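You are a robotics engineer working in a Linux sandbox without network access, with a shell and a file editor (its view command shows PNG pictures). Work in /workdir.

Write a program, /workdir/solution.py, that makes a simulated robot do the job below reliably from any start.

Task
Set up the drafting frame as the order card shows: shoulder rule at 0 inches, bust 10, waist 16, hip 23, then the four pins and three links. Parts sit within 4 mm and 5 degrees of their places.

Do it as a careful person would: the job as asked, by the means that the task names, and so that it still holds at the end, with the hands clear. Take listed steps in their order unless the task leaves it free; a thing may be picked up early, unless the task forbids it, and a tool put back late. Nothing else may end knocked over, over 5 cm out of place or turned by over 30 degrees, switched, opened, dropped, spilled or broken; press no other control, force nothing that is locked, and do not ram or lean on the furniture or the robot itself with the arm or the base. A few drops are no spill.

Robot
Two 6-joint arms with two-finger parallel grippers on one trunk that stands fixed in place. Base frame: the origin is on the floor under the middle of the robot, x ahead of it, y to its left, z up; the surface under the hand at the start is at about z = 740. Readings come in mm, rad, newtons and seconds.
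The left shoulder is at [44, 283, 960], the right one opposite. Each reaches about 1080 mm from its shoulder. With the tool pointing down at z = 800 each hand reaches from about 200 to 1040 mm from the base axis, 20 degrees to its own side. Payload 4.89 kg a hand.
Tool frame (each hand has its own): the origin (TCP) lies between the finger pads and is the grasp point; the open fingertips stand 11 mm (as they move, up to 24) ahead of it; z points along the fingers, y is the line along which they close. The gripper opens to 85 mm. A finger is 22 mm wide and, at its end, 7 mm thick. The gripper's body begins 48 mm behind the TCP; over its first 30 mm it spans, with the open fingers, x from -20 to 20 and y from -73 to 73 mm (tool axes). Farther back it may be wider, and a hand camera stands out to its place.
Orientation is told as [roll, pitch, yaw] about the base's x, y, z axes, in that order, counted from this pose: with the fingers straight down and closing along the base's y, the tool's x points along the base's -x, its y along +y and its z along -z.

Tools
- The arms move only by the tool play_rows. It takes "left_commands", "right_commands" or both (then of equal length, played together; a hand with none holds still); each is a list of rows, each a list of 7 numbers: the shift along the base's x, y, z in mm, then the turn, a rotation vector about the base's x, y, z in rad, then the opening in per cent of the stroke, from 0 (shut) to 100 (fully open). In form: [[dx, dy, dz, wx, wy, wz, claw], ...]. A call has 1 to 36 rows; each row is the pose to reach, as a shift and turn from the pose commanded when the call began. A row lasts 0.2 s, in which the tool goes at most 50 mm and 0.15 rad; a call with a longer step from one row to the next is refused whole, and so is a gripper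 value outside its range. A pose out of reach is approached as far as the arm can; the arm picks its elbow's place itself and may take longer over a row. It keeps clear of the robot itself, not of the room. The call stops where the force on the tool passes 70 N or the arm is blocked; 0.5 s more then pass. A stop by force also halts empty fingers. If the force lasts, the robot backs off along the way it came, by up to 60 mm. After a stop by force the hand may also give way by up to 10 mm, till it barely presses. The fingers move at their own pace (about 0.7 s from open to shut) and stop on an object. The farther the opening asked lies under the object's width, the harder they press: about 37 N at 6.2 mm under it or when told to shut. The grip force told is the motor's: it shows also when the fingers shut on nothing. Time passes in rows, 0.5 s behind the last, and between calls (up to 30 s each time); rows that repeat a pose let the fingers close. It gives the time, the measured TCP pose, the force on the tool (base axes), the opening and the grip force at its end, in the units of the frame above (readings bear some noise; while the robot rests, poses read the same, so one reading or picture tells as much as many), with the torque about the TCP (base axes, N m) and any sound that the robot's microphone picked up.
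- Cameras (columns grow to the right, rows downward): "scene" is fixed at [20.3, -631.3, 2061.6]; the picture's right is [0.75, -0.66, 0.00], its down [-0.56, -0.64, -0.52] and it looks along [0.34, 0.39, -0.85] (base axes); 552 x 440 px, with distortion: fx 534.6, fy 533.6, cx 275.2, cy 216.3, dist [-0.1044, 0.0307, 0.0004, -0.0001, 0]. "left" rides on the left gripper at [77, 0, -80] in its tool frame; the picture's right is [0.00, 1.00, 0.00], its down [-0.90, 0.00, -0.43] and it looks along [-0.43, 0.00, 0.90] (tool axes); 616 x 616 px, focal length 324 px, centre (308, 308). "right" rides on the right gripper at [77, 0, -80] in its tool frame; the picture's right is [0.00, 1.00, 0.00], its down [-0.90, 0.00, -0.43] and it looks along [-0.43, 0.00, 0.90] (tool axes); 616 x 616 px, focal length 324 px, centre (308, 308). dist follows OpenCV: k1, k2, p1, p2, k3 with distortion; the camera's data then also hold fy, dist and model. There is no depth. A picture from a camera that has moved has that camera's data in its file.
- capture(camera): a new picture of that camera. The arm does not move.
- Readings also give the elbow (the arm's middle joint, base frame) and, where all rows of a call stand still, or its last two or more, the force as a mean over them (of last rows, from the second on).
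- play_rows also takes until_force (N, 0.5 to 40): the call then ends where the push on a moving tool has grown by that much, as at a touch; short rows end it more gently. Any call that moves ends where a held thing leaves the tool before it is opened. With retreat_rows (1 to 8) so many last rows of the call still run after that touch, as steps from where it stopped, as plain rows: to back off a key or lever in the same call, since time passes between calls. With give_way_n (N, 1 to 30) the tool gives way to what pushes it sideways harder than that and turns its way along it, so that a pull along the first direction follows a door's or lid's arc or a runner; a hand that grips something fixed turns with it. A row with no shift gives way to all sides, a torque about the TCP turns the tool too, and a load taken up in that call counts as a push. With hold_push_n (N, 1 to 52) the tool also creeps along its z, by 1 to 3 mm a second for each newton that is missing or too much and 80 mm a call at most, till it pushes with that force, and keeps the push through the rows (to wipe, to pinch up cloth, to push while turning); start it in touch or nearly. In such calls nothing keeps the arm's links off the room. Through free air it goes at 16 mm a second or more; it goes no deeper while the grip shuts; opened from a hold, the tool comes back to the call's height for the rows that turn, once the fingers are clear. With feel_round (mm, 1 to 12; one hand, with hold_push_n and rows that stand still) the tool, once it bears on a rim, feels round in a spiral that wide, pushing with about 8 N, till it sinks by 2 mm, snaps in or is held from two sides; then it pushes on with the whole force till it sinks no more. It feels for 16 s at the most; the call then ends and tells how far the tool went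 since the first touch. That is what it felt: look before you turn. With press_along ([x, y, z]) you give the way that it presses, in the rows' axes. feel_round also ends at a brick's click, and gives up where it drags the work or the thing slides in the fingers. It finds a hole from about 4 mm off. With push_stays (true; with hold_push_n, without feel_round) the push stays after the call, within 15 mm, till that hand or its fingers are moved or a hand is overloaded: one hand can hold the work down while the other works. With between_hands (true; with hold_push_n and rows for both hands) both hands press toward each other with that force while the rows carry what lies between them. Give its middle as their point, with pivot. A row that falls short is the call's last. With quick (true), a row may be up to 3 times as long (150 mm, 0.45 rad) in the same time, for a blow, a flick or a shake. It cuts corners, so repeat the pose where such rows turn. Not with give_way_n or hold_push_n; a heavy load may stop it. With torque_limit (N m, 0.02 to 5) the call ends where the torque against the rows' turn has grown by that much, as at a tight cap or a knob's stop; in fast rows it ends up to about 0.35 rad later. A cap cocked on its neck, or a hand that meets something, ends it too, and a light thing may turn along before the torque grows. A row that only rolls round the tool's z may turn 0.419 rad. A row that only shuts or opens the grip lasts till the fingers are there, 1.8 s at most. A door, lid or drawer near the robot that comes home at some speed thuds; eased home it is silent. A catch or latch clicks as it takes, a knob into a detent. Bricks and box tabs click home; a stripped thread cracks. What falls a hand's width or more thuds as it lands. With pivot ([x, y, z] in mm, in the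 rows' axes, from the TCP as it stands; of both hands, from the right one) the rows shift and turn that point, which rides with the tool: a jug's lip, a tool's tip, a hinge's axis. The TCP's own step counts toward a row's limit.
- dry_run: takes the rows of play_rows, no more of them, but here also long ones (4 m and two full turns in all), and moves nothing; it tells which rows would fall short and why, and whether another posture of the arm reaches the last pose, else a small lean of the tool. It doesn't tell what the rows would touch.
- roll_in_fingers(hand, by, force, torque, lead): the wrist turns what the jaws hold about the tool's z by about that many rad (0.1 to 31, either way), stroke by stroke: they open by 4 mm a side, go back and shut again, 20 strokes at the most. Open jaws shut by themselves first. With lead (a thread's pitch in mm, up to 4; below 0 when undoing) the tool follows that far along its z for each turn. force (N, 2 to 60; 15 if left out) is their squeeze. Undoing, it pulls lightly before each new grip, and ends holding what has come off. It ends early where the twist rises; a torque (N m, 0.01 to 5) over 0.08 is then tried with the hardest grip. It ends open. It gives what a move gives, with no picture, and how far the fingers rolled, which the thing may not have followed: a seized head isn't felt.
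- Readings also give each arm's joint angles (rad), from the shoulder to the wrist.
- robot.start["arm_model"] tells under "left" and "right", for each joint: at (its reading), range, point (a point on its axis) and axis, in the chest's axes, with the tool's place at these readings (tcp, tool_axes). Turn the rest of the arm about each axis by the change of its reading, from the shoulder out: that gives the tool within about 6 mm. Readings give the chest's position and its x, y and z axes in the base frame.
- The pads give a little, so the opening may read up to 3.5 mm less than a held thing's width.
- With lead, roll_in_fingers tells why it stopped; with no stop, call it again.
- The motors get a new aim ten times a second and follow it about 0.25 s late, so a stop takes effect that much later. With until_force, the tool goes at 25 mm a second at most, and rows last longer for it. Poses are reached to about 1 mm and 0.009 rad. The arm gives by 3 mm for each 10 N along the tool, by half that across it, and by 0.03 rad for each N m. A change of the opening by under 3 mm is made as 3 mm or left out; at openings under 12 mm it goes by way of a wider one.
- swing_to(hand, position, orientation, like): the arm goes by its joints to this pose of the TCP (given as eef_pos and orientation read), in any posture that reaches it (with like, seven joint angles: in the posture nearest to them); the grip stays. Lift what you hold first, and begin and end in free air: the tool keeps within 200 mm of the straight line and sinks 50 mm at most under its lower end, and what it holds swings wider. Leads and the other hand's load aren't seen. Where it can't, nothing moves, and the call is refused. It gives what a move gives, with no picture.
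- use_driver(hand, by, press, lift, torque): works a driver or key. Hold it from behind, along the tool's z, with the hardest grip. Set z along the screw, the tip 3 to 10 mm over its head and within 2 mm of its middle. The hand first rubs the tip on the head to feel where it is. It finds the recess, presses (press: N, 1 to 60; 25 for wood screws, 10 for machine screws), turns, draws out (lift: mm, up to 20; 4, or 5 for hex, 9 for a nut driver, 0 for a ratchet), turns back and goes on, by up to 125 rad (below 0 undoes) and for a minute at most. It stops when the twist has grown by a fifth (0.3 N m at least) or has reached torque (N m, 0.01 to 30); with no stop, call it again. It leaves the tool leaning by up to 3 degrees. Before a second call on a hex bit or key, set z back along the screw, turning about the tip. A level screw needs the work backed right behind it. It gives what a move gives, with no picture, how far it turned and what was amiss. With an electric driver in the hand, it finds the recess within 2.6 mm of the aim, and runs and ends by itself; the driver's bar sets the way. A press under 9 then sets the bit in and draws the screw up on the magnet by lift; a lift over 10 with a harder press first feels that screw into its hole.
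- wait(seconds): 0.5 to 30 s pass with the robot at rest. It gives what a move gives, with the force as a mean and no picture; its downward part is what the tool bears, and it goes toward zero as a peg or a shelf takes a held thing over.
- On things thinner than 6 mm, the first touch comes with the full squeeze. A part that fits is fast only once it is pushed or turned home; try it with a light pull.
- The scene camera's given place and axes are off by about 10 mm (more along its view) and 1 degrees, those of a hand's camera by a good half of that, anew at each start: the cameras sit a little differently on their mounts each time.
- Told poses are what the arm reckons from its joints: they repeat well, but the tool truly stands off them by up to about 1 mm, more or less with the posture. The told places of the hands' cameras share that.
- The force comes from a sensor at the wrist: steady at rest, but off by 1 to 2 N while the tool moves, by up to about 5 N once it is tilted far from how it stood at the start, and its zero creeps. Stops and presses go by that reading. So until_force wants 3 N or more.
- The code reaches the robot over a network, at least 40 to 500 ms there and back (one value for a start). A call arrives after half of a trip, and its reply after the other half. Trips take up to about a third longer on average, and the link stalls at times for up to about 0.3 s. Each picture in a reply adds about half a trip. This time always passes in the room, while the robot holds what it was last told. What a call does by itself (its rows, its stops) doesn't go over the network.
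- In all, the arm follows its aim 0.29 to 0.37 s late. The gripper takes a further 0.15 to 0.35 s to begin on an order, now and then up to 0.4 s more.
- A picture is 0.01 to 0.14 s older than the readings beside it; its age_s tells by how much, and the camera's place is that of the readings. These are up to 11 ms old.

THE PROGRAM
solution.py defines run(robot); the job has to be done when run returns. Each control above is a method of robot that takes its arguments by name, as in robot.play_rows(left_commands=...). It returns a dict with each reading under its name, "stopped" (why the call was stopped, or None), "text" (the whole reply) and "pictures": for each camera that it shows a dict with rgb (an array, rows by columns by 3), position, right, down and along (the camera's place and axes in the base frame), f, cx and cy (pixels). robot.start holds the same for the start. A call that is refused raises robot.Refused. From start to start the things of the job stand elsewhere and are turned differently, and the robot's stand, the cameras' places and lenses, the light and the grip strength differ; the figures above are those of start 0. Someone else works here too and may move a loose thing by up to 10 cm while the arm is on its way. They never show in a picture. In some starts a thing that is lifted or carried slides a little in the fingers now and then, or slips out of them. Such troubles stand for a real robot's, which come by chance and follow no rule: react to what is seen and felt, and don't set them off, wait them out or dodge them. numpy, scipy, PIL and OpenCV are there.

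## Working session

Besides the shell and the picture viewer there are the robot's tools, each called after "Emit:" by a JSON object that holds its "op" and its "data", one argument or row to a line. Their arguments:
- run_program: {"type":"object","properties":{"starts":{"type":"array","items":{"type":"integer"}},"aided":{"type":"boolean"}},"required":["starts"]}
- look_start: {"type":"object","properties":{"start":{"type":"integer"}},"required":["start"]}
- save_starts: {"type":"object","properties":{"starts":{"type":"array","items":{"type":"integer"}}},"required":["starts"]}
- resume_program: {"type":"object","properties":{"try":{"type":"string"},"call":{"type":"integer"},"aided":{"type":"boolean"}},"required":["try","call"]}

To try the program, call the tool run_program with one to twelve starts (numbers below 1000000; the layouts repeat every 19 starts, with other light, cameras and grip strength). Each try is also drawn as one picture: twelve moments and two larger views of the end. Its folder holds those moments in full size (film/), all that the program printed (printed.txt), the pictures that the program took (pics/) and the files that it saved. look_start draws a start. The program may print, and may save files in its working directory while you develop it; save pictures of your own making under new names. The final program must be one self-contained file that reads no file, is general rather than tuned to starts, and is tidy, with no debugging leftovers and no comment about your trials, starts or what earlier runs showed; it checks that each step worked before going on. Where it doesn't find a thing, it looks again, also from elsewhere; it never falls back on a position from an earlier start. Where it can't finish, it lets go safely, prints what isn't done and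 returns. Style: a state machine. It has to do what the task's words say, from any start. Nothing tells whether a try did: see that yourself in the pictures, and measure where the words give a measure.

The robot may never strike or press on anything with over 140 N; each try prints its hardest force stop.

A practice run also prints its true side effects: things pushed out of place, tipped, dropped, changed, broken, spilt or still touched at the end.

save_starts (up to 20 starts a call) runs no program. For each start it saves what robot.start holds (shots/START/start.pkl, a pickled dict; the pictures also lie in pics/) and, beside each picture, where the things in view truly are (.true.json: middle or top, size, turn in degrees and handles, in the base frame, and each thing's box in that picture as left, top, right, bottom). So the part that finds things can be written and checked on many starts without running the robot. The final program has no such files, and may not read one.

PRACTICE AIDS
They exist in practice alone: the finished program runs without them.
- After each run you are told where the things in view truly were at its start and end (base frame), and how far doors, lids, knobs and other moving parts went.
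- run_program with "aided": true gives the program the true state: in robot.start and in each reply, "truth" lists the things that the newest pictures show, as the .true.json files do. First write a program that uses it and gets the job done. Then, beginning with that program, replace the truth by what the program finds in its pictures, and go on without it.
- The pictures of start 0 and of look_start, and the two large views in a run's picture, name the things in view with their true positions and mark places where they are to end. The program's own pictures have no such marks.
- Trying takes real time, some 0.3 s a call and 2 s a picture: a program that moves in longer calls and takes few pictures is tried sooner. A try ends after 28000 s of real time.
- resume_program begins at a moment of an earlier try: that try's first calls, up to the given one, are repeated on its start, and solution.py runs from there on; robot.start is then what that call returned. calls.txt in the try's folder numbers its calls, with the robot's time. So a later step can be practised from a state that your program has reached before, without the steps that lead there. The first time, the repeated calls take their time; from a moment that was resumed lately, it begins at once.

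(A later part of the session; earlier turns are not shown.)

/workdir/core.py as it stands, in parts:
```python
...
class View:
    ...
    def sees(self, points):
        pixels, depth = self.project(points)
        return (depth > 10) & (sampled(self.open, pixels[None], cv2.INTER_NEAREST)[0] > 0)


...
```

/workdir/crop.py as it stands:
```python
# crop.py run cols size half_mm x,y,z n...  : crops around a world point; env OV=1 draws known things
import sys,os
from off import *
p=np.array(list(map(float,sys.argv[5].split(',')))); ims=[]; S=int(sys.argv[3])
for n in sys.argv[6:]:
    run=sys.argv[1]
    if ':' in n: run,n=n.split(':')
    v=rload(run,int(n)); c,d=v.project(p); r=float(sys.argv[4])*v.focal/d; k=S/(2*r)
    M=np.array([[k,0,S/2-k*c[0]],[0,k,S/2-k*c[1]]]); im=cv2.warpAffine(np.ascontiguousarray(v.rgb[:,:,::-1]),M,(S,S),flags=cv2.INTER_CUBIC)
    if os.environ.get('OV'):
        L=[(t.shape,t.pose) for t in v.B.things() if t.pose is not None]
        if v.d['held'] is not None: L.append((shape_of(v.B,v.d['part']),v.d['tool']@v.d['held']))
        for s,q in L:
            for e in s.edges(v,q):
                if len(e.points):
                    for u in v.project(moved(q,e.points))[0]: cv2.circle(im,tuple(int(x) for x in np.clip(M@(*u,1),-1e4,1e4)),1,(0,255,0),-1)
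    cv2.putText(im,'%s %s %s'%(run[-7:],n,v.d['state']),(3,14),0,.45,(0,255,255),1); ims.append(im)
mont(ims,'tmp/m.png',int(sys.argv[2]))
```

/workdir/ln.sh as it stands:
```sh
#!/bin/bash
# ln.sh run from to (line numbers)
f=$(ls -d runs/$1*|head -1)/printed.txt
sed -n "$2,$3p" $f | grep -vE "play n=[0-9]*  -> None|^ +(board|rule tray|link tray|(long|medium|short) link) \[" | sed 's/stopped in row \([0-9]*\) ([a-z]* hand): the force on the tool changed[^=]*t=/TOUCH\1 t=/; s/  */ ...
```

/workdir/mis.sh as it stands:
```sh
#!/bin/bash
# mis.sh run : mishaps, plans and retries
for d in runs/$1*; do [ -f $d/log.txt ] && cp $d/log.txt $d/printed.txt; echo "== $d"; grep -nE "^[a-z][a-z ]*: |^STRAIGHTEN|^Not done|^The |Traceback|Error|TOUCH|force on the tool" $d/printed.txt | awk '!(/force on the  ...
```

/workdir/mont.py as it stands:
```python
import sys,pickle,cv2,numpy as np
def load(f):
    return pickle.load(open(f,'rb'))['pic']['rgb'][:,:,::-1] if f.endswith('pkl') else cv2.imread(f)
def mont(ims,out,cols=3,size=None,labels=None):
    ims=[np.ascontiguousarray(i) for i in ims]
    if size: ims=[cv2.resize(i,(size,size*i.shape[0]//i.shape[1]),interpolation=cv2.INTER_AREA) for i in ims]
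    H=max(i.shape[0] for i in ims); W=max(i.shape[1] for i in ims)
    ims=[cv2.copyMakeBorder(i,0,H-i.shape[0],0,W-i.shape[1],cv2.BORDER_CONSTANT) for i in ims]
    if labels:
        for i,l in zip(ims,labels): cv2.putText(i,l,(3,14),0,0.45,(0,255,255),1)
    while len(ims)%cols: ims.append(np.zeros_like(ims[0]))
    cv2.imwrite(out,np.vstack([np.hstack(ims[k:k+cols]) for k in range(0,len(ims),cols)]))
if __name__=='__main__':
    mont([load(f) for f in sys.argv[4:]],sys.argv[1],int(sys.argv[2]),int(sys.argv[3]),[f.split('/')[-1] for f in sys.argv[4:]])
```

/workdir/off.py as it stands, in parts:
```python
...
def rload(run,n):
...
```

```bash
cd /workdir && ./mis.sh 016 >/dev/null; n=$(grep -n "^drop: hip rule" runs/016_start102/printed.txt | cut -d: -f1); W=190 ./ln.sh 016_start102 $((n-3)) $((n+95))
```

```text
 [view 48 left]
 held [-0.7 -0.1 0.6] r[0.1 -0.4 0 ] | world [667.5 564.1 783.8] r[0 -0.2 0 ] | hole:28/1.00 near end:14/1.00 side:93/1.00 1/1.00 T [668, 564, 783] turn -90.0 tilt 0
drop: hip rule at y 317
hip rule: DROPPED
RECOVER hip rule t=274
FIND hip rule t=277
 [view 49 left]
 [view 50 left]
 update 2.3s
 hip rule [666.1 371.1 768.8] r[-8.1 3.1 16.9] T [666, 372, 768] turn -73.0 tilt 8
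PLAN hip rule t=282
 plan 0.0s hip rule cost 0.7 left grip [-68.8 0 19.8] r[180 0 180] gap 48 pick [666.1 371.1 768.8] r[-8.1 3.1 16.9] place [664.6 -238.5 760.8] r[0 0 1] entry 15.0
APPROACH hip rule t=282
 [view 51 left]
 refit hip rule [665.9 371.3 769.1] r[-8.1 3.1 17 ] hole:84/1.00 near end:14/1.00 side:174/0.98 T [666, 372, 768] turn -73.0 tilt 8
 refit hip rule [664.7 371.6 770.6] r[0 0 17.8] hole:70/0.17 near end:14/1.00 side:85/0.98 T [666, 372, 768] turn -73.0 tilt 8
 refit hip rule [664.6 371.3 769.9] r[0 0 17.8] hole:70/0.29 near end:14/0.93 side:85/0.96 T [666, 372, 768] turn -73.0 tilt 8
GRASP hip rule t=288
 play n=11 {'until_force': 6} -> None t=293 tcp [600.7 354.4 792 ] err [0.3 0.2 -0.4] [1 1 1] F [-0.1 -0.8 0.9] gap 48.5
 [view 52 left]
 held [-0.6 -0.3 0.4] r[0 -0.1 -0.1] | world [665.5 370.8 794.8] r[-8 3.1 16.9] | hole:28/0.96 near end:14/1.00 side:92/1.00 1/0.98 T [666, 371, 794] turn -73.0 tilt 8
CARRY hip rule t=297
ALIGN hip rule t=304
 [view 53 left]
 held [-0.6 -0.5 -1.8] r[0 1.1 -0.2] | world [665.6 -239.4 783.8] r[-0.2 0.9 0.7] | hole:35/0.80 near end:14/1.00 side:96/0.61 8/0.72 T [666, -239, 774] turn -89.0 tilt 5
 site [-0.4 -0.3 -1.4] r[0 0 0] cloth:68/0.91 end:8/1.00 scale:27/0.96 ticks:25/1.00
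 misfit [1.36 5.91] [1.4 -0.7 3.4] r[-0.2 0.9 -0.3]
 [view 54 left]
 held [-0.6 0.6 -1.6] r[0.2 0.5 0.2] | world [664 -237.5 780.4] r[0.1 -0.3 1.6] | hole:35/0.80 near end:14/1.00 side:96/0.54 8/0.67 T [664, -238, 770] turn -89.0 tilt 4
 site [-0.5 -0.1 -1.1] r[0 0 0.1] cloth:65/0.86 end:8/1.00 scale:25/0.96 ticks:24/1.00
 misfit [0.27 -0.92] [0 1.1 -0.3] r[0.1 -0.3 0.5]
LOWER hip rule t=306
 play n=11 {'until_force': 6} -> TOUCH6 t=308 tcp [596.4 -240.1 793.8] err [0.9 -0.2 16 ] [0 3 0] F [-0.4 -0.7 1.4] gap 0.0
 [view 55 left]
 held EXC [-0.6 0.6 -1.6] r[0.2 0.5 0.2] | world [664.9 -237.9 773.4] r[0.2 -0.4 1.5] | [] [] T [667, -246, 759] turn -89.0 tilt 0
hip rule: the part is not between the fingers
RECOVER hip rule t=308
FIND hip rule t=313
 [view 56 right]
 [view 57 right]
 update 0.7s
 hip rule [666.8 -246 760.1] r[0 0.1 1.4] T [667, -246, 759] turn -89.0 tilt 0
PLAN hip rule t=324
 plan 0.0s hip rule cost 0.0 right grip [-68.8 0 19.8] r[180 0 180] gap 48 pick [666.8 -246 760.1] r[0 0.1 1.4] place [664.8 -237.9 759.8] r[0 0 1] entry 15.0
APPROACH hip rule t=324
 [view 58 right]
 refit hip rule [666.6 -246 760.1] r[2.1 0.1 1.4] hole:70/1.00 near end:14/1.00 side:161/0.96 T [667, -246, 759] turn -89.0 tilt 0
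 refit hip rule [666.6 -246.1 760.2] r[0 0.1 1.4] hole:70/1.00 near end:14/1.00 side:161/0.98 T [667, -246, 759] turn -89.0 tilt 0
 refit hip rule [666.6 -246.1 760.2] r[0 0.1 1.4] hole:70/1.00 near end:14/1.00 side:161/0.97 T [667, -246, 759] turn -89.0 tilt 0
GRASP hip rule t=328
 play n=11 {'until_force': 6} -> None t=333 tcp [597.8 -248.2 781 ] err [0 -0.4 1 ] [-7 8 4] F [-0.2 0.3 0.8] gap 48.5
 [view 59 right]
 held [-0.3 -0.2 0.1] r[0.3 -1 -0.2] | world [666.1 -246.5 786.2] r[-0.1 -0.3 1.4] | hole:28/1.00 near end:14/1.00 side:86/0.99 1/0.99 T [666, -247, 784] turn -89.0 tilt 0
CARRY hip rule t=336
ALIGN hip rule t=338
 [view 60 right]
 held [-0.3 -0.1 0.2] r[0.3 -1 -0.1] | world [664.6 -237.1 785 ] r[-0.1 0.6 1.4] | hole:28/1.00 near end:14/1.00 side:87/1.00 1/1.00 T [665, -237, 783] turn -89.0 tilt 1
 site [1.3 -0.7 0.5] r[0 0 0.3] cloth:54/0.69 end:8/0.50 scale:26/0.96 ticks:31/0.00
 misfit [2.05 5.2 ] [-1.5 1.5 3.7] r[-0.1 0.6 0.1]
 [view 61 right]
 held [-0.3 -0.1 0.2] r[0.2 -1.1 -0.1] | world [666.2 -238.6 781.7] r[-0.2 0.6 1.4] | hole:28/1.00 near end:14/1.00 side:87/0.98 1/0.98 T [666, -239, 780] turn -89.0 tilt 1
 site [1.4 -0.4 0.5] r[0 0 0.3] cloth:51/0.73 end:10/0.30 scale:26/0.96 ticks:24/0.00
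 misfit [0.43 1.94] [-0.1 -0.3 0.5] r[-0.2 0.6 0 ]
LOWER hip rule t=340
 play n=11 {'until_force': 6} -> TOUCH7 t=343 tcp [598.5 -239.8 793.5] err [0.5 0 15 ] [-2 11 1] F [0.2 0 1.7] gap 32.0
 [view 62 right]
 held [-0.3 -0.2 -1.8] r[0.2 0.8 -0.1] | world [666.2 -238.6 770 ] r[-0.2 2.4 1.3] | hole:28/1.00 near end:14/1.00 side:89/0.97 1/0.98 T [666, -239, 768] turn -89.0 tilt 3
 misfit [0.27 16.21] [0 -0.3 9.7] r[-0.2 2.4 0 ]
ALIGN hip rule t=345
 [view 63 right]
 held [-0.3 -0.2 -1.9] r[0.1 0.8 -0.1] | world [665.9 -238.7 777.6] r[-0.3 2.7 1.4] | hole:28/1.00 near end:14/1.00 side:89/0.99 1/0.99 T [666, -239, 775] turn -89.0 tilt 3
 site [1.4 -0.4 0.5] r[0 0 0.3] cloth:50/0.74 end:9/0.33 scale:25/0.96 ticks:24/0.00
 misfit [0.65 3.51] [-0.4 -0.4 -3.7] r[-0.3 2.7 0 ]
 [view 64 right]
 held [-0.3 -0.2 -1.7] r[0 0.7 -0.1] | world [666.4 -238.7 781.5] r[-0.3 0.4 1.4] | hole:28/1.00 near end:14/1.00 side:89/0.97 1/0.98 T [666, -239, 779] turn -89.0 tilt 1
 site [1.3 -0.2 0.6] r[0 0 0.4] cloth:55/0.65 end:11/0.27 scale:24/0.96 ticks:24/0.00
 misfit [0.61 1.23] [0.2 -0.6 0.2] r[-0.3 0.4 0 ]
LOWER hip rule t=346
 play n=11 {'until_force': 6} -> TOUCH7 t=349 tcp [598 -240.3 793.6] err [0.4 -0.5 14.5] [-4 12 -0] F [-0.5 0 1.1] gap 32.0
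 [view 65 right]
```

```bash
cd /workdir && n=$(grep -n "^drop: hip pin" runs/016_start103/printed.txt | cut -d: -f1); W=200 ./ln.sh 016_start103 $((n-3)) $((n+85))
```

```text
 [view 76 right]
 held [0.1 -0.1 -0.3] r[-0.2 0.1 0.1] | world [501 -646.8 774.2] r[2.4 -90 87.3] | collar:22/1.00 inner:39/0.87 shaft:12/1.00 tip:6/1.00 1/0.97 T [501, -653, 774] turn 0.0 tilt 90
drop: hip pin at y -561
hip pin: DROPPED
RECOVER hip pin t=357
FIND hip pin t=361
 [view 77 right]
 [view 78 right]
 update 0.2s
 update 0.1s
 [view 79 right]
 [view 80 right]
 update 0.3s
 update 0.1s
 [view 81 right]
 [view 82 right]
 update 0.3s
 update 0.1s
 [view 83 right]
 [view 84 right]
 update 1.4s
 update 0.1s
 [view 85 right]
 [view 86 right]
 update 1.8s
 update 0.1s
 [view 87 right]
 [view 88 right]
 update 1.7s
 update 0.1s
 [view 89 right]
 [view 90 right]
 update 1.9s
 update 0.1s
 [view 91 right]
 [view 92 right]
 update 1.7s
 update 0.1s
 [view 93 right]
 [view 94 right]
 update 1.4s
 update 0.2s
 [view 95 right]
 [view 96 right]
```

```bash
cd /workdir && n=$(grep -n "^drop: hip pin" runs/016_start103/printed.txt | cut -d: -f1); W=200 ./ln.sh 016_start103 $((n+85)) $((n+260)) | grep -v "update\|view .* right" | head -70; cat > tr.py <<'E'
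# tr.py run name from to : truth of a thing in each view
import sys,pickle,glob
run=sorted(glob.glob('runs/%s*'%sys.argv[1]))[0]
for n in range(int(sys.argv[3]),int(sys.argv[4])+1):
    try: d=pickle.load(open('%s/v%03d.pkl'%(run,n),'rb'))
    except FileNotFoundError: break
    print(n,d['side'][0],d['state'],[(*map(int,t['centre']),t.get('yaw'),t.get('tilt')) for t in d['truth'] or [] if sys.argv[2] in t['name']])
E
python3 tr.py 016_start103 pin 76 110
```

```text
 [view 97 left]
 [view 98 left]
 pin [574.8 189.6 755.4] r[113.4 86.6 128.1] [0.97 0.25 -0.02] T [733, 245, 776] turn 167.0 tilt 0
PLAN hip pin t=432
 plan 4.3s pin cost 19.9 left grip [-24.5 0 0 ] r[0 90 0] gap 26 pick [574.8 189.6 755.4] r[180 88.7 -165.3] place [626.7 113.1 762.6] r[87.4 90 0 ] entry 0.0
APPROACH hip pin t=432
 [view 99 left]
 refit pin [574 189.9 755.6] r[114.5 86.6 128 ] collar:42/0.19 inner:28/0.57 shaft:31/0.39 tip:15/0.87 T [733, 245, 776] turn 167.0 tilt 0
GRASP hip pin t=442
 play n=11 {'until_force': 6} -> None t=446 tcp [575 190.4 779.4] err [0.4 0.4 -0.6] [-3 -2 -3] F [-1.1 -0.7 1 ] gap 26.0
hip pin: the fingers did not close on it
RECOVER hip pin t=448
FIND hip pin t=452
 [view 100 left]
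 [view 101 left]
 pin [790.1 228.6 757.8] r[176.1 87 170.8] [0.99 -0.09 -0.05] T [733, 245, 776] turn 167.0 tilt 0
PLAN hip pin t=456
 plan 0.2s pin None
NUDGE hip pin t=456
nudge: pin left tip [-21 -8 4] by [55 2 0] [790.1 228.6 757.8] r[176.1 87 170.8] 2.6s
 play n=5 {'until_force': 4} -> None t=468 tcp [769.6 221.2 785.4] err [0.4 0.5 0.1] [-5 2 -3] F [-1.1 -0.9 1.5] gap 0.0
 play n=13 {'until_force': 15} -> None t=471 tcp [824.5 223.3 784.8] err [0.3 0.2 -0.5] [-5 4 -3] F [-1 -0.8 0.8] gap 0.0
FIND hip pin t=473
 [view 102 left]
 [view 105 left]
 [view 106 left]
 [view 107 left]
 [view 108 left]
 [view 109 left]
 [view 110 left]
 [view 111 left]
 [view 112 left]
 [view 113 left]
 [view 114 left]
 [view 115 left]
 [view 116 left]
 [view 117 left]
 [view 118 left]
 [view 121 left]
 [view 122 left]
76 r GRASP [(501, -653, 774, 0.0, 90), (751, -161, 776, -55.0, 0), (794, -6, 776, 135.0, 0), (733, 245, 776, 167.0, 0)]
77 r FIND [(-13, -857, 8, 117.0, 90), (751, -161, 776, -55.0, 0), (794, -6, 776, 135.0, 0), (733, 245, 776, 167.0, 0)]
78 r FIND [(-13, -857, 8, 117.0, 90), (751, -161, 776, -55.0, 0), (794, -6, 776, 135.0, 0), (733, 245, 776, 167.0, 0)]
79 r FIND [(-13, -857, 8, 117.0, 90), (751, -161, 776, -55.0, 0), (794, -6, 776, 135.0, 0), (733, 245, 776, 167.0, 0)]
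80 r FIND [(-13, -857, 8, 117.0, 90), (751, -161, 776, -55.0, 0), (794, -6, 776, 135.0, 0), (733, 245, 776, 167.0, 0)]
81 r FIND [(-13, -857, 8, 117.0, 90), (751, -161, 776, -55.0, 0), (794, -6, 776, 135.0, 0), (733, 245, 776, 167.0, 0)]
82 r FIND [(-13, -857, 8, 117.0, 90), (751, -161, 776, -55.0, 0), (794, -6, 776, 135.0, 0), (733, 245, 776, 167.0, 0)]
83 r FIND [(-13, -857, 8, 117.0, 90), (751, -161, 776, -55.0, 0), (794, -6, 776, 135.0, 0), (733, 245, 776, 167.0, 0)]
84 r FIND [(-13, -857, 8, 117.0, 90), (751, -161, 776, -55.0, 0), (794, -6, 776, 135.0, 0), (733, 245, 776, 167.0, 0)]
85 r FIND [(-13, -857, 8, 117.0, 90), (751, -161, 776, -55.0, 0), (794, -6, 776, 135.0, 0), (733, 245, 776, 167.0, 0)]
86 r FIND [(-13, -857, 8, 117.0, 90), (751, -161, 776, -55.0, 0), (794, -6, 776, 135.0, 0), (733, 245, 776, 167.0, 0)]
87 r FIND [(-13, -857, 8, 117.0, 90), (751, -161, 776, -55.0, 0), (794, -6, 776, 135.0, 0), (733, 245, 776, 167.0, 0)]
88 r FIND [(-13, -857, 8, 117.0, 90), (751, -161, 776, -55.0, 0), (794, -6, 776, 135.0, 0), (733, 245, 776, 167.0, 0)]
89 r FIND [(-13, -857, 8, 117.0, 90), (751, -161, 776, -55.0, 0), (794, -6, 776, 135.0, 0), (733, 245, 776, 167.0, 0)]
90 r FIND [(-13, -857, 8, 117.0, 90), (751, -161, 776, -55.0, 0), (794, -6, 776, 135.0, 0), (733, 245, 776, 167.0, 0)]
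91 r FIND [(-13, -857, 8, 117.0, 90), (751, -161, 776, -55.0, 0), (794, -6, 776, 135.0, 0), (733, 245, 776, 167.0, 0)]
92 r FIND [(-13, -857, 8, 117.0, 90), (751, -161, 776, -55.0, 0), (794, -6, 776, 135.0, 0), (733, 245, 776, 167.0, 0)]
93 r FIND [(-13, -857, 8, 117.0, 90), (751, -161, 776, -55.0, 0), (794, -6, 776, 135.0, 0), (733, 245, 776, 167.0, 0)]
94 r FIND [(-13, -857, 8, 117.0, 90), (751, -161, 776, -55.0, 0), (794, -6, 776, 135.0, 0), (733, 245, 776, 167.0, 0)]
95 r FIND [(-13, -857, 8, 117.0, 90), (751, -161, 776, -55.0, 0), (794, -6, 776, 135.0, 0), (733, 245, 776, 167.0, 0)]
96 r FIND [(-13, -857, 8, 117.0, 90), (751, -161, 776, -55.0, 0), (794, -6, 776, 135.0, 0), (733, 245, 776, 167.0, 0)]
97 l FIND [(-13, -857, 8, 117.0, 90), (751, -161, 776, -55.0, 0), (794, -6, 776, 135.0, 0), (733, 245, 776, 167.0, 0)]
98 l FIND [(-13, -857, 8, 117.0, 90), (751, -161, 776, -55.0, 0), (794, -6, 776, 135.0, 0), (733, 245, 776, 167.0, 0)]
99 l APPROACH [(-13, -857, 8, 117.0, 90), (751, -161, 776, -55.0, 0), (794, -6, 776, 135.0, 0), (733, 245, 776, 167.0, 0)]
100 l FIND [(-13, -857, 8, 117.0, 90), (751, -161, 776, -55.0, 0), (794, -6, 776, 135.0, 0), (733, 245, 776, 167.0, 0)]
101 l FIND [(-13, -857, 8, 117.0, 90), (751, -161, 776, -55.0, 0), (794, -6, 776, 135.0, 0), (733, 245, 776, 167.0, 0)]
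102 l FIND [(-13, -857, 8, 117.0, 90), (751, -161, 776, -55.0, 0), (794, -6, 776, 135.0, 0), (733, 245, 776, 167.0, 0)]
103 r FIND [(-13, -857, 8, 117.0, 90), (751, -161, 776, -55.0, 0), (794, -6, 776, 135.0, 0), (733, 245, 776, 167.0, 0)]
104 r FIND [(-13, -857, 8, 117.0, 90), (751, -161, 776, -55.0, 0), (794, -6, 776, 135.0, 0), (733, 245, 776, 167.0, 0)]
105 l FIND [(-13, -857, 8, 117.0, 90), (751, -161, 776, -55.0, 0), (794, -6, 776, 135.0, 0), (733, 245, 776, 167.0, 0)]
106 l FIND [(-13, -857, 8, 117.0, 90), (751, -161, 776, -55.0, 0), (794, -6, 776, 135.0, 0), (733, 245, 776, 167.0, 0)]
107 l FIND [(-13, -857, 8, 117.0, 90), (751, -161, 776, -55.0, 0), (794, -6, 776, 135.0, 0), (733, 245, 776, 167.0, 0)]
108 l FIND [(-13, -857, 8, 117.0, 90), (751, -161, 776, -55.0, 0), (794, -6, 776, 135.0, 0), (733, 245, 776, 167.0, 0)]
109 l FIND [(-13, -857, 8, 117.0, 90), (751, -161, 776, -55.0, 0), (794, -6, 776, 135.0, 0), (733, 245, 776, 167.0, 0)]
110 l FIND [(-13, -857, 8, 117.0, 90), (751, -161, 776, -55.0, 0), (794, -6, 776, 135.0, 0), (733, 245, 776, 167.0, 0)]
```

```bash
cd /workdir && n=$(grep -n "^drop: long link" runs/016_start104/printed.txt | cut -d: -f1); W=200 ./ln.sh 016_start104 $((n-3)) $((n+75))
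```

```text
 [view 138 left]
 held [0.7 0.2 -1.4] r[-0.1 0.3 0.4] | world [815 -27.2 794.1] r[0 0.2 -89.9] | near end:23/0.96 side:81/0.75 1/0.80 T [815, -27, 794] turn 90.0 tilt 0
drop: long link at y 110
long link: DROPPED
RECOVER long link t=792
FIND long link t=795
 [view 139 left]
 [view 140 left]
 update 0.6s
PLAN long link t=801
 plan 0.0s long link cost 0.4 left grip [-48.5 0 20.8] r[180 0 180] gap 36 pick [857 120.8 768.7] r[0 -0.1 -81.5] place [873.9 176.8 779.7] r[0 0 -78.9] entry 23.0
APPROACH long link t=801
 [view 141 left]
 refit long link [857.5 123.2 767 ] r[-2 2.1 97.9] far end:23/0.87 side:170/0.46 T [857, 124, 766] turn 98.0 tilt 3
 refit long link [857.3 122.5 768.7] r[0 0 98] far end:23/0.57 side:172/0.52 T [857, 124, 766] turn 98.0 tilt 3
 refit long link [857.3 122.4 768.8] r[0 0 98] far end:23/0.48 side:172/0.49 T [857, 124, 766] turn 98.0 tilt 3
GRASP long link t=805
 play n=11 {'until_force': 6} -> None t=809 tcp [850.3 170.9 790.3] err [-0.3 0.4 0.7] [-3 2 -6] F [0.6 0.6 -0.8] gap 35.5
long link: the fingers did not close on it
RECOVER long link t=811
FIND long link t=815
 [view 142 left]
 [view 143 left]
 update 0.6s
PLAN long link t=821
 plan 0.0s long link cost 1.0 left grip [-33.6 0 22.6] r[180 -12 180] gap 36 pick [841.6 118.7 768.7] r[-0.1 0 -86.5] place [873.9 176.8 779.7] r[0 0 -78.9] entry 23.0
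APPROACH long link t=821
 [view 144 left]
 refit long link [842 115.6 769.6] r[-8.1 -3.1 93.3] far end:23/0.43 side:148/0.50 T [842, 122, 766] turn 93.0 tilt 3
 refit long link [842 117.9 768.7] r[0 0 93.2] far end:23/0.57 side:152/0.43 T [842, 122, 766] turn 93.0 tilt 3
 refit long link [842 118.3 768.7] r[0 0 93.1] far end:23/0.65 side:152/0.43 T [842, 122, 766] turn 93.0 tilt 3
long link: it is no longer where it was
RECOVER long link t=826
FIND long link t=829
 [view 145 left]
 [view 146 left]
 update 0.6s
PLAN long link t=835
 plan 0.0s long link cost 1.4 left grip [-48.5 0 20.8] r[180 0 180] gap 36 pick [841.5 119 768.7] r[0 -0.1 -86.4] place [873.9 176.8 779.7] r[0 0 -78.9] entry 23.0
APPROACH long link t=835
 [view 147 left]
 refit long link [841.9 120.6 769.7] r[0.5 -0.1 93.2] far end:23/0.52 side:170/0.45 T [842, 122, 766] turn 93.0 tilt 3
 refit long link [842 120.8 768.7] r[0 0 93.2] far end:23/0.57 side:170/0.47 T [842, 122, 766] turn 93.0 tilt 3
 refit long link [842 120.8 768.7] r[0 0 93.2] far end:23/0.57 side:170/0.46 T [842, 122, 766] turn 93.0 tilt 3
long link: it is no longer where it was
RECOVER long link t=839
FIND long link t=842
 [view 148 left]
 [view 149 left]
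 update 0.5s
PLAN long link t=849
 plan 0.0s long link cost 2.0 left grip [-33.6 0 22.6] r[180 -12 180] gap 36 pick [841.4 119.1 768.7] r[0 -0.1 -86.3] place [873.9 176.8 779.7] r[0 0 -78.9] entry 23.0
APPROACH long link t=849
 [view 150 left]
 refit long link [841.8 113.8 770.7] r[-17.6 -4.9 93.8] far end:23/0.39 side:153/0.41 T [842, 122, 766] turn 93.0 tilt 3
 refit long link [842.3 113.4 768.7] r[0 0 93.2] far end:23/0.17 side:148/0.40 T [842, 122, 766] turn 93.0 tilt 3
 refit long link [842 118.2 768.7] r[0 0 93.2] far end:23/0.57 side:152/0.43 T [842, 122, 766] turn 93.0 tilt 3
long link: it is no longer where it was
RECOVER long link t=854
FIND long link t=857
 [view 151 left]
 [view 152 left]
```

```bash
cd /workdir && OV=1 python3 crop.py 016_start104 3 520 170 850,122,766 139 140 141 142 143 144
```

```text
(no output)
```

View /workdir/tmp/m.png

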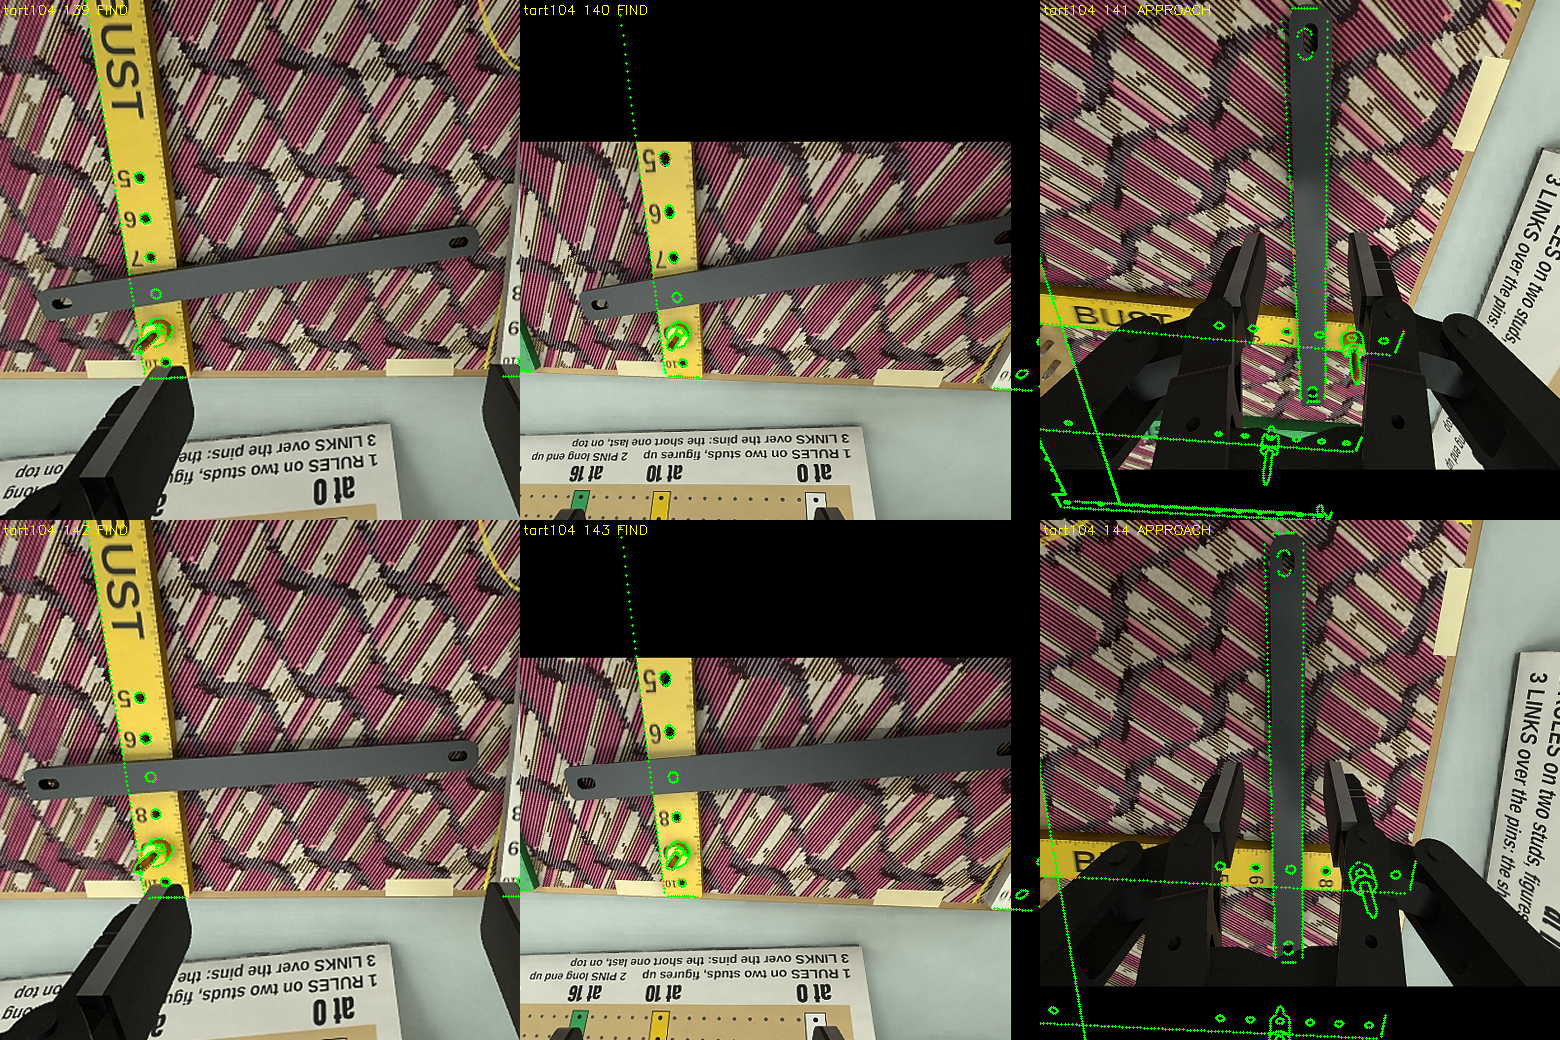

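```bash
cd /workdir && n=$(grep -n "^nudge: long link" runs/016_start104/printed.txt | cut -d: -f1); W=200 ./ln.sh 016_start104 $((n+1)) $((n+150)) | grep -v "update" | awk '/^(LOWER|VERIFY|FIND|PLAN|CHOOSE|INSPECT|long|medium| refit| misfit| plan| play)/' | head -90
```

```text
 play n=7 {'until_force': 4} -> TOUCH7 t=1094 tcp [867.2 15.4 797.1] err [-0.3 -0.2 5 ] [7 3 -2] F [1.5 -0.6 1.5] gap 0.0
 play n=12 {'hold_push_n': 6} -> None t=1098 tcp [820.2 8.1 794.4] err [2.6 -0.5 -2.8] [3 -10 2] F [6.3 -2.9 7.4] gap 0.0
FIND long link t=1099
PLAN long link t=1105
 plan 0.1s long link cost 6.3 left grip [-73.5 0 22.8] r[180 0 180] gap 32 pick [842.7 116.4 766.4] r[-3.1 -3 -99.8] place [873.9 176.8 779.7] r[0 0 -78.9] entry 23.0
 refit long link [843 116.7 767.3] r[1 2.8 80.2] far end:23/0.87 side:146/0.60 T [843, 117, 766] turn 80.0 tilt 3
 refit long link [843.4 118.5 768.4] r[0 0 80] far end:23/0.78 side:152/0.63 T [843, 117, 766] turn 80.0 tilt 3
 refit long link [843.4 118.5 768.5] r[0 0 80] far end:23/0.78 side:152/0.63 T [843, 117, 766] turn 80.0 tilt 3
PLAN long link t=1110
 plan 0.1s long link cost 6.3 left grip [-73.5 0 22.8] r[180 0 180] gap 32 pick [843.4 118.5 768.4] r[0 0 -100] place [873.9 176.8 779.7] r[0 0 -78.9] entry 23.0
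 refit long link [842.5 117.3 767.1] r[7.1 1.1 80.2] far end:23/0.78 side:153/0.53 T [843, 117, 766] turn 80.0 tilt 3
 refit long link [843.1 117.9 768.5] r[0 0 80.2] far end:23/0.78 side:148/0.55 T [843, 117, 766] turn 80.0 tilt 3
 refit long link [843.1 118 768.5] r[0 0 80.2] far end:23/0.78 side:148/0.55 T [843, 117, 766] turn 80.0 tilt 3
 play n=11 {'until_force': 6} -> None t=1116 tcp [856.2 190.4 783.9] err [0.5 0 -7.4] [-7 -1 -1] F [1.1 -0.6 -0.5] gap 32.0
 misfit [1.87 2.36] [0.5 -1.2 -1.7] r[0.3 -1.8 -0.3]
 misfit [0.69 -2.66] [0.1 -0.4 -3.8] r[0.1 -0.5 -0.1]
LOWER long link t=1125
 play n=12 {'until_force': 6} -> None t=1129 tcp [860.1 248.1 794.7] err [0.3 -0.5 -3.7] [-7 -5 6] F [1.1 -0.1 2.6] gap 20.1
 misfit [0.98 -0.84] [0.9 -0.7 -1.4] r[0.3 -0.3 -0.1]
VERIFY long link t=1134
 refit long link [872.3 176.5 780.2] r[0 0 -79.5] near end:20/0.55 side:130/0.37 T [873, 177, 778] turn 100.0 tilt 4
 refit long link [872.5 176.4 778.5] r[0.2 -2.7 -79.7] near end:18/0.89 side:126/0.40 T [873, 177, 778] turn 100.0 tilt 4
 refit long link [872.2 176.5 786.4] r[0.4 -4.8 -79.7] near end:18/0.83 side:122/0.44 T [873, 177, 778] turn 100.0 tilt 4
 misfit [3.94 17.03] [0.4 -2.1 6.3] r[0.4 -4.8 -0.8]
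 refit long link [873.4 176.6 780.1] r[0 0 -78.9] far end:18/0.11 near end:38/0.26 side:312/0.28 T [873, 177, 778] turn 100.0 tilt 4
 refit long link [872.9 176.4 777.9] r[0.7 -3.5 -79.5] far end:20/0.90 near end:35/0.91 side:313/0.49 T [873, 177, 778] turn 100.0 tilt 4
 refit long link [873.4 176.6 789.4] r[0.6 1.1 -78.9] far end:19/0.53 near end:46/0.39 side:306/0.25 T [873, 177, 778] turn 100.0 tilt 4
 misfit [2.92 5.77] [0.6 -1.6 -2.1] r[0.7 -3.5 -0.6]
long link: it is not seated
FIND long link t=1140
PLAN long link t=1168
 plan 0.1s long link cost 6.8 left grip [-15.6 0 26.7] r[180 -22 180] gap 28 pick [872.9 176.2 778.3] r[0.5 3.4 100.4] place [873.9 176.8 779.7] r[0 0 101.1] entry 23.0
 refit long link [872.9 173.9 781.3] r[7.4 0.5 100.7] near end:17/0.76 side:149/0.48 T [873, 177, 778] turn 100.0 tilt 4
 refit long link [873.2 173.4 781.5] r[0 0 100.6] near end:16/0.75 side:148/0.46 T [873, 177, 778] turn 100.0 tilt 4
 refit long link [873.8 171.5 778.5] r[0 0 100.5] near end:16/0.69 side:150/0.45 T [873, 177, 778] turn 100.0 tilt 4
PLAN long link t=1172
 plan 0.1s long link cost 6.8 left grip [-15.6 0 26.7] r[180 -22 180] gap 28 pick [873.2 173.4 781.5] r[0 0 100.6] place [873.9 176.8 779.7] r[0 0 101.1] entry 23.0
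 refit long link [872.5 178.1 783.6] r[-8.1 2.7 100.8] near end:20/0.85 side:148/0.56 T [873, 177, 778] turn 100.0 tilt 4
 refit long link [872.8 175 783.8] r[0 0 100.6] near end:19/0.74 side:146/0.53 T [873, 177, 778] turn 100.0 tilt 4
 refit long link [873.1 173.8 781.7] r[0 0 100.6] near end:18/0.83 side:148/0.41 T [873, 177, 778] turn 100.0 tilt 4
 play n=11 {'until_force': 6} -> None t=1178 tcp [876.1 160.1 806 ] err [0.4 0.4 -4.5] [1 7 3] F [1.1 -0.5 -0.6] gap 27.5
 misfit [1.08 -1.25] [-1.2 0.9 -1.3] r[0.3 0 -0.1]
 misfit [0.15 -4.42] [0.6 -0.1 -6 ] r[0.1 0.7 0 ]
LOWER long link t=1185
 play n=11 {'until_force': 6} -> TOUCH11 t=1189 tcp [878.8 160.1 806.3] err [0.4 0.1 -1 ] [-2 2 -1] F [0.6 -0.7 0.1] gap 20.1
 misfit [0.48 7.38] [0.1 -0.4 1.6] r[0.1 2.5 0 ]
 misfit [0.81 3.42] [0.3 -0.5 -3.1] r[0 2.9 -0.2]
 misfit [0.36 1.22] [0.5 -0.2 -0.7] r[0.3 0.9 -0.1]
LOWER long link t=1196
 play n=14 {'until_force': 6} -> TOUCH14 t=1200 tcp [878.8 158.4 806.1] err [0.1 -0.2 3.3] [-5 4 -3] F [-0.2 -0.5 0.4] gap 20.1
 misfit [0.28 7.45] [-0.5 0.2 0.7] r[0.3 3 0 ]
VERIFY long link t=1205
 refit long link [874.2 175 779.9] r[0 0 100.7] near end:19/0.68 side:152/0.57 T [874, 178, 778] turn 101.0 tilt 4
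 refit long link [873.7 177.6 780.8] r[-0.1 2.6 100.7] near end:19/0.84 side:149/0.53 T [874, 178, 778] turn 101.0 tilt 4
 refit long link [873.2 178.4 788.3] r[0 0.2 100.9] near end:19/0.89 side:144/0.56 T [874, 178, 778] turn 101.0 tilt 4
 misfit [2.11 0.03] [-2.9 0.9 0 ] r[0 0 -0.4]
 refit bust rule [773.7 51.2 759.3] r[0 0 0.1] far end:14/1.00 hole:70/0.94 side:65/0.94 T [774, 52, 759] turn -90.0 tilt 0
 refit shoulder rule [774.3 304 759.2] r[0 0 -0.4] T [775, 305, 759] turn -90.0 tilt 0
```

```bash
cd /workdir && python3 tr.py 016_start104 pin 135 260 | awk '{k=$0; sub(/^[0-9]+ [lr] [A-Z]+ /,"",k); if (k!=p) print; p=k}' | cut -c1-170 | head -60
```

```text
135 r LOWER [(899, 51, 776, 149.0, 0), (849, 304, 776, 154.0, 0), (924, -278, 776, -172.0, 0), (848, -102, 776, 113.0, 0)]
165 l LOWER [(899, 51, 777, 149.0, 2), (849, 304, 777, 154.0, 0), (924, -278, 776, -172.0, 0), (848, -102, 776, 113.0, 0)]
166 l ALIGN [(899, 51, 777, 147.0, 1), (849, 304, 776, 154.0, 0), (924, -278, 776, -172.0, 0), (848, -102, 776, 113.0, 0)]
167 l ALIGN [(899, 51, 777, 146.0, 1), (849, 304, 776, 154.0, 0), (924, -278, 776, -172.0, 0), (848, -102, 776, 113.0, 0)]
168 l LOWER [(899, 51, 777, 146.0, 2), (849, 304, 777, 154.0, 0), (924, -278, 776, -172.0, 0), (848, -102, 776, 113.0, 0)]
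169 l ALIGN [(899, 51, 777, 143.0, 2), (849, 304, 776, 154.0, 0), (924, -278, 776, -172.0, 0), (848, -102, 776, 113.0, 0)]
170 l ALIGN [(900, 51, 777, 143.0, 1), (849, 304, 776, 154.0, 0), (924, -278, 776, -172.0, 0), (848, -102, 776, 113.0, 0)]
171 l LOWER [(900, 51, 777, 144.0, 1), (850, 304, 777, 153.0, 0), (924, -278, 776, -172.0, 0), (848, -102, 776, 113.0, 0)]
172 l ALIGN [(899, 51, 776, 149.0, 0), (850, 304, 776, 153.0, 0), (924, -278, 776, -172.0, 0), (848, -102, 776, 113.0, 0)]
173 l LOWER [(900, 51, 777, 149.0, 0), (850, 304, 777, 152.0, 0), (924, -278, 776, -172.0, 0), (848, -102, 776, 113.0, 0)]
174 l ALIGN [(900, 51, 776, 143.0, 0), (850, 305, 776, 151.0, 0), (924, -278, 776, -172.0, 0), (848, -102, 776, 113.0, 0)]
176 l LOWER [(900, 51, 776, 143.0, 0), (850, 305, 777, 151.0, 1), (924, -278, 776, -172.0, 0), (848, -102, 776, 113.0, 0)]
177 l ALIGN [(900, 51, 776, 143.0, 0), (850, 305, 785, 152.0, 2), (924, -278, 776, -172.0, 0), (848, -102, 776, 113.0, 0)]
178 l ALIGN [(900, 51, 776, 143.0, 0), (850, 305, 776, 150.0, 0), (924, -278, 776, -172.0, 0), (848, -102, 776, 113.0, 0)]
179 l LOWER [(899, 51, 777, 143.0, 3), (850, 305, 777, 150.0, 0), (924, -278, 776, -172.0, 0), (848, -102, 776, 113.0, 0)]
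180 l FIND [(899, 51, 776, 146.0, 0), (823, 306, 772, 87.0, 90), (924, -278, 776, -172.0, 0), (848, -102, 776, 113.0, 0)]
203 l ALIGN [(905, 53, 778, 145.0, 18), (823, 306, 772, 87.0, 90), (924, -278, 776, -172.0, 0), (848, -102, 776, 113.0, 0)]
204 l ALIGN [(907, 54, 779, 144.0, 28), (823, 306, 772, 87.0, 90), (924, -278, 776, -172.0, 0), (848, -102, 776, 113.0, 0)]
205 l LOWER [(909, 54, 779, 144.0, 33), (812, 308, 772, 79.0, 90), (924, -278, 776, -172.0, 0), (848, -102, 776, 113.0, 0)]
206 l VERIFY [(908, 54, 779, 146.0, 31), (812, 308, 772, 79.0, 90), (924, -278, 776, -172.0, 0), (848, -102, 776, 113.0, 0)]
216 l GRASP [(908, 54, 779, 147.0, 30), (812, 308, 772, 79.0, 90), (924, -278, 776, -172.0, 0), (848, -102, 776, 113.0, 0)]
219 l LOWER [(911, 55, 779, 143.0, 39), (812, 308, 772, 79.0, 90), (924, -278, 776, -172.0, 0), (848, -102, 776, 113.0, 0)]
223 l VERIFY [(909, 55, 779, 144.0, 35), (812, 308, 772, 79.0, 90), (924, -278, 776, -172.0, 0), (848, -102, 776, 113.0, 0)]
229 r GRASP [(909, 55, 779, 145.0, 35), (812, 308, 772, 79.0, 90), (924, -278, 776, -172.0, 0), (848, -102, 776, 113.0, 0)]
236 r LOWER [(909, 55, 779, 145.0, 35), (812, 308, 772, 79.0, 90), (924, -278, 777, -172.0, 0), (847, -102, 777, 113.0, 0)]
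237 r VERIFY [(909, 55, 779, 145.0, 35), (812, 308, 772, 79.0, 90), (924, -278, 776, -172.0, 0), (848, -102, 776, 113.0, 0)]
242 r LOWER [(908, 55, 779, 146.0, 32), (813, 308, 773, 90.0, 84), (924, -278, 776, -172.0, 0), (849, -102, 777, 113.0, 0)]
243 r ALIGN [(908, 55, 779, 146.0, 29), (814, 310, 772, 70.0, 90), (924, -278, 776, -172.0, 0), (849, -102, 776, 113.0, 0)]
244 r LOWER [(910, 55, 779, 145.0, 37), (814, 310, 772, 70.0, 90), (924, -278, 776, -172.0, 0), (848, -102, 776, 113.0, 0)]
245 r VERIFY [(909, 55, 779, 145.0, 35), (814, 310, 772, 70.0, 90), (924, -278, 776, -172.0, 0), (849, -102, 776, 113.0, 0)]
```

```bash
cd /workdir && n=$(grep -n "view 161 " runs/016_start104/printed.txt | cut -d: -f1); W=210 ./ln.sh 016_start104 $((n-6)) $((n+95)) | grep -v "^ site\|view"
```

```text
PLAN long link t=906
 plan 0.1s long link cost 3.0 left grip [-33.6 0 24.6] r[180 -12 180] gap 32 pick [835 121.5 765.9] r[-4.2 -2.8 -83 ] place [873.9 176.8 779.7] r[0 0 -78.9] entry 23.0
APPROACH long link t=906
 refit long link [834.4 120.7 765.5] r[17.4 0.8 97 ] far end:23/0.91 side:160/0.56 T [835, 122, 766] turn 97.0 tilt 3
 refit long link [835.3 120.1 765.6] r[0 0 96.8] far end:23/0.70 side:157/0.46 T [835, 122, 766] turn 97.0 tilt 3
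 refit long link [835.4 118.9 768.7] r[0 0 96.9] far end:23/0.52 side:157/0.52 T [835, 122, 766] turn 97.0 tilt 3
GRASP long link t=910
 play n=11 {'until_force': 6} -> None t=915 tcp [834.9 156.2 789.1] err [-2.6 0.9 0.7] [-4 -23 1] F [1.1 -1.4 -0.2] gap 32.5
 held [-10.2 0.4 2.6] r[-1.2 -0.8 0 ] | world [832.3 131.6 794.6] r[-17.4 -1.9 -82.7] | near end:23/0.43 side:81/0.59 8/0.63 T [833, 122, 792] turn 98.0 tilt 3
CARRY long link t=919
ALIGN long link t=922
 held [0.4 -0.4 0.8] r[-1.3 -1.6 0.4] | world [872.7 167.4 811.9] r[0.9 -1.1 -78.5] | near end:23/0.04 side:87/0.61 8/0.75 T [873, 169, 810] turn 101.0 tilt 19
 misfit [8.18 5.42] [9.2 -2.9 2.9] r[0.9 -1.1 0.4]
 held [-0.7 -0.1 2.1] r[-1.3 -3.2 0.4] | world [873.4 178.5 809.8] r[0.4 -1.4 -79.1] | near end:23/0.91 side:79/0.65 8/0.71 T [874, 179, 807] turn 100.0 tilt 18
 misfit [0.52 4 ] [-1.7 -0.2 0.9] r[0.4 -1.4 -0.1]
LOWER long link t=928
 play n=14 {'until_force': 6} -> TOUCH7 t=931 tcp [866.6 210 825.9] err [-0.7 0.2 24.1] [3 -6 -2] F [0.5 -0.6 1.7] gap 20.4
 held [-2.2 0.1 2.4] r[-1.2 -3.4 0.3] | world [873.1 180.1 803 ] r[0.5 -1.7 -79.1] | near end:23/0.83 side:82/0.73 8/0.76 T [874, 179, 799] turn 100.0 tilt 17
 misfit [1.41 26.99] [-3.3 -0.2 23.1] r[0.5 -1.7 -0.2]
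ALIGN long link t=932
 held [-2.6 0 1.9] r[-1.1 -2.6 0.2] | world [872.6 180 810.1] r[0.7 -0.9 -79.3] | near end:23/0.78 side:81/0.79 8/0.79 T [873, 178, 806] turn 100.0 tilt 17
 misfit [1.64 3.31] [-2.9 -0.7 1.2] r[0.7 -0.9 -0.3]
 held [-2.6 0 1.6] r[-1.1 -2.2 0 ] | world [874.2 177.1 809.2] r[0.3 0.3 -79.1] | near end:23/0.74 side:84/0.79 8/0.75 T [875, 176, 805] turn 101.0 tilt 17
 misfit [0.73 0.95] [-0.2 0.3 0.2] r[0.3 0.3 -0.2]
LOWER long link t=937
 play n=14 {'until_force': 6} -> TOUCH7 t=939 tcp [867.8 206.7 825.5] err [0 0.1 23.6] [0 -1 2] F [0 -1.3 1.1] gap 20.4
 held [-1.9 -0.1 2.2] r[-1 -3.7 -0.1] | world [873.9 176.7 801.8] r[0.2 -1.1 -79.1] | near end:23/0.78 side:83/0.78 8/0.78 T [875, 176, 799] turn 101.0 tilt 15
 misfit [0.54 24.13] [0.2 -0.1 21.7] r[0.2 -1.1 -0.2]
ALIGN long link t=941
 held [-2.4 0 1.3] r[-1 -2.1 -0.1] | world [873.7 177.3 808.2] r[0.3 0.6 -79.2] | near end:23/0.70 side:83/0.83 8/0.76 T [875, 176, 804] turn 101.0 tilt 16
 misfit [2.19 0.45] [-0.1 -0.8 -0.9] r[0.3 0.6 -0.6]
 held [-2 -0.2 0.7] r[-0.9 -1.3 -0.3] | world [874.2 176.9 808.4] r[0.4 0.7 -78.6] | near end:23/0.78 side:84/0.88 1/0.81 T [875, 176, 805] turn 101.0 tilt 16
 misfit [0.63 1.35] [0.2 -0.5 -0.3] r[0.4 0.7 -0.1]
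LOWER long link t=944
 play n=14 {'until_force': 6} -> TOUCH9 t=947 tcp [867.3 206.9 819.6] err [-0.6 -0.1 16.9] [-2 -4 0] F [-0.4 -1 0.1] gap 20.4
 held [0 -1.1 0.7] r[-0.9 -2.2 -0.6] | world [873.2 174.6 794.6] r[0.2 -0.3 -79 ] | near end:23/0.91 side:85/0.66 8/0.76 T [875, 176, 793] turn 101.0 tilt 14
 misfit [2.96 15.46] [2.3 -2 14.9] r[0.2 -0.3 -0.4]
ALIGN long link t=948
 held [-0.9 -1.1 1.6] r[-0.9 -3.5 -0.7] | world [873.8 175.3 809.6] r[0.4 -1.5 -79.1] | near end:23/0.83 side:86/0.76 8/0.78 T [875, 175, 808] turn 101.0 tilt 14
 misfit [0.41 4.34] [1.8 -0.2 0.9] r[0.4 -1.5 0.1]
LOWER long link t=948
 play n=14 {'until_force': 6} -> TOUCH9 t=952 tcp [867.3 206.8 819.7] err [-0.7 -0.3 18.3] [-2 -4 0] F [-0.5 -1 0.7] gap 20.4
 held [-0.6 -1.1 1.2] r[-0.8 -3.2 -0.7] | world [873.3 175.1 795.1] r[0.3 -1.2 -79.1] | near end:23/0.91 side:87/0.77 1/0.81 T [875, 175, 794] turn 101.0 tilt 14
 misfit [1.05 18.24] [1.9 -0.6 15.4] r[0.3 -1.2 0.2]
ALIGN long link t=953
 held [-0.7 -1.1 1.1] r[-0.7 -3.3 -0.7] | world [873.4 175.9 808.7] r[0.5 -1.2 -79.1] | near end:23/0.87 side:87/0.79 1/0.81 T [875, 176, 807] turn 101.0 tilt 14
 misfit [4.66 2.41] [1.1 -2.7 -0.3] r[0.5 -1.2 -0.9]
 held [-1.1 -1 1.1] r[-0.6 -3.5 -0.6] | world [875.6 177.6 809.5] r[0.3 -0.4 -78.1] | near end:23/0.83 side:86/0.80 1/0.81 T [877, 178, 808] turn 102.0 tilt 14
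 misfit [0.61 1.7 ] [-0.3 -0.3 0.7] r[0.3 -0.4 0.2]
LOWER long link t=956
 play n=14 {'until_force': 6} -> TOUCH8 t=959 tcp [868.8 208.1 823.3] err [-1 -0.2 20.8] [-4 -3 4] F [0.1 -1.7 1 ] gap 20.4
 held [-0.1 -1.1 2.2] r[-0.6 -5.8 -0.6] | world [875.2 176.6 799.4] r[0.3 -2.7 -78 ] | near end:23/0.91 side:85/0.76 1/0.80 T [877, 177, 798] turn 102.0 tilt 14
 misfit [1.48 25.82] [0.6 -0.8 19.6] r[0.3 -2.7 0.3]
ALIGN long link t=960
```

```bash
cd /workdir && python3 crop.py 016_start104 3 520 70 842,150,768 139 144 147 150 159 160; cp tmp/m.png tmp/m1.png; python3 crop.py 016_start107 3 520 110 769,-202,779 $(python3 - <<'E'
import pickle,glob,numpy as np,sys
sys.path.insert(0,'.')
from off import *
out=[]
for n in range(170,260):
    try: v=rload('016_start107',n)
    except Exception: break
    if v.d['state']=='FIND' and any('short link' in t['name'] and abs(t['centre'][0]-769)<3 for t in v.d['truth']) and v.sees(np.array([[769,-202,779.]]))[0]: out.append(n)
    if len(out)==6: break
print(*out)
E
)
```

```text
(no output)
```

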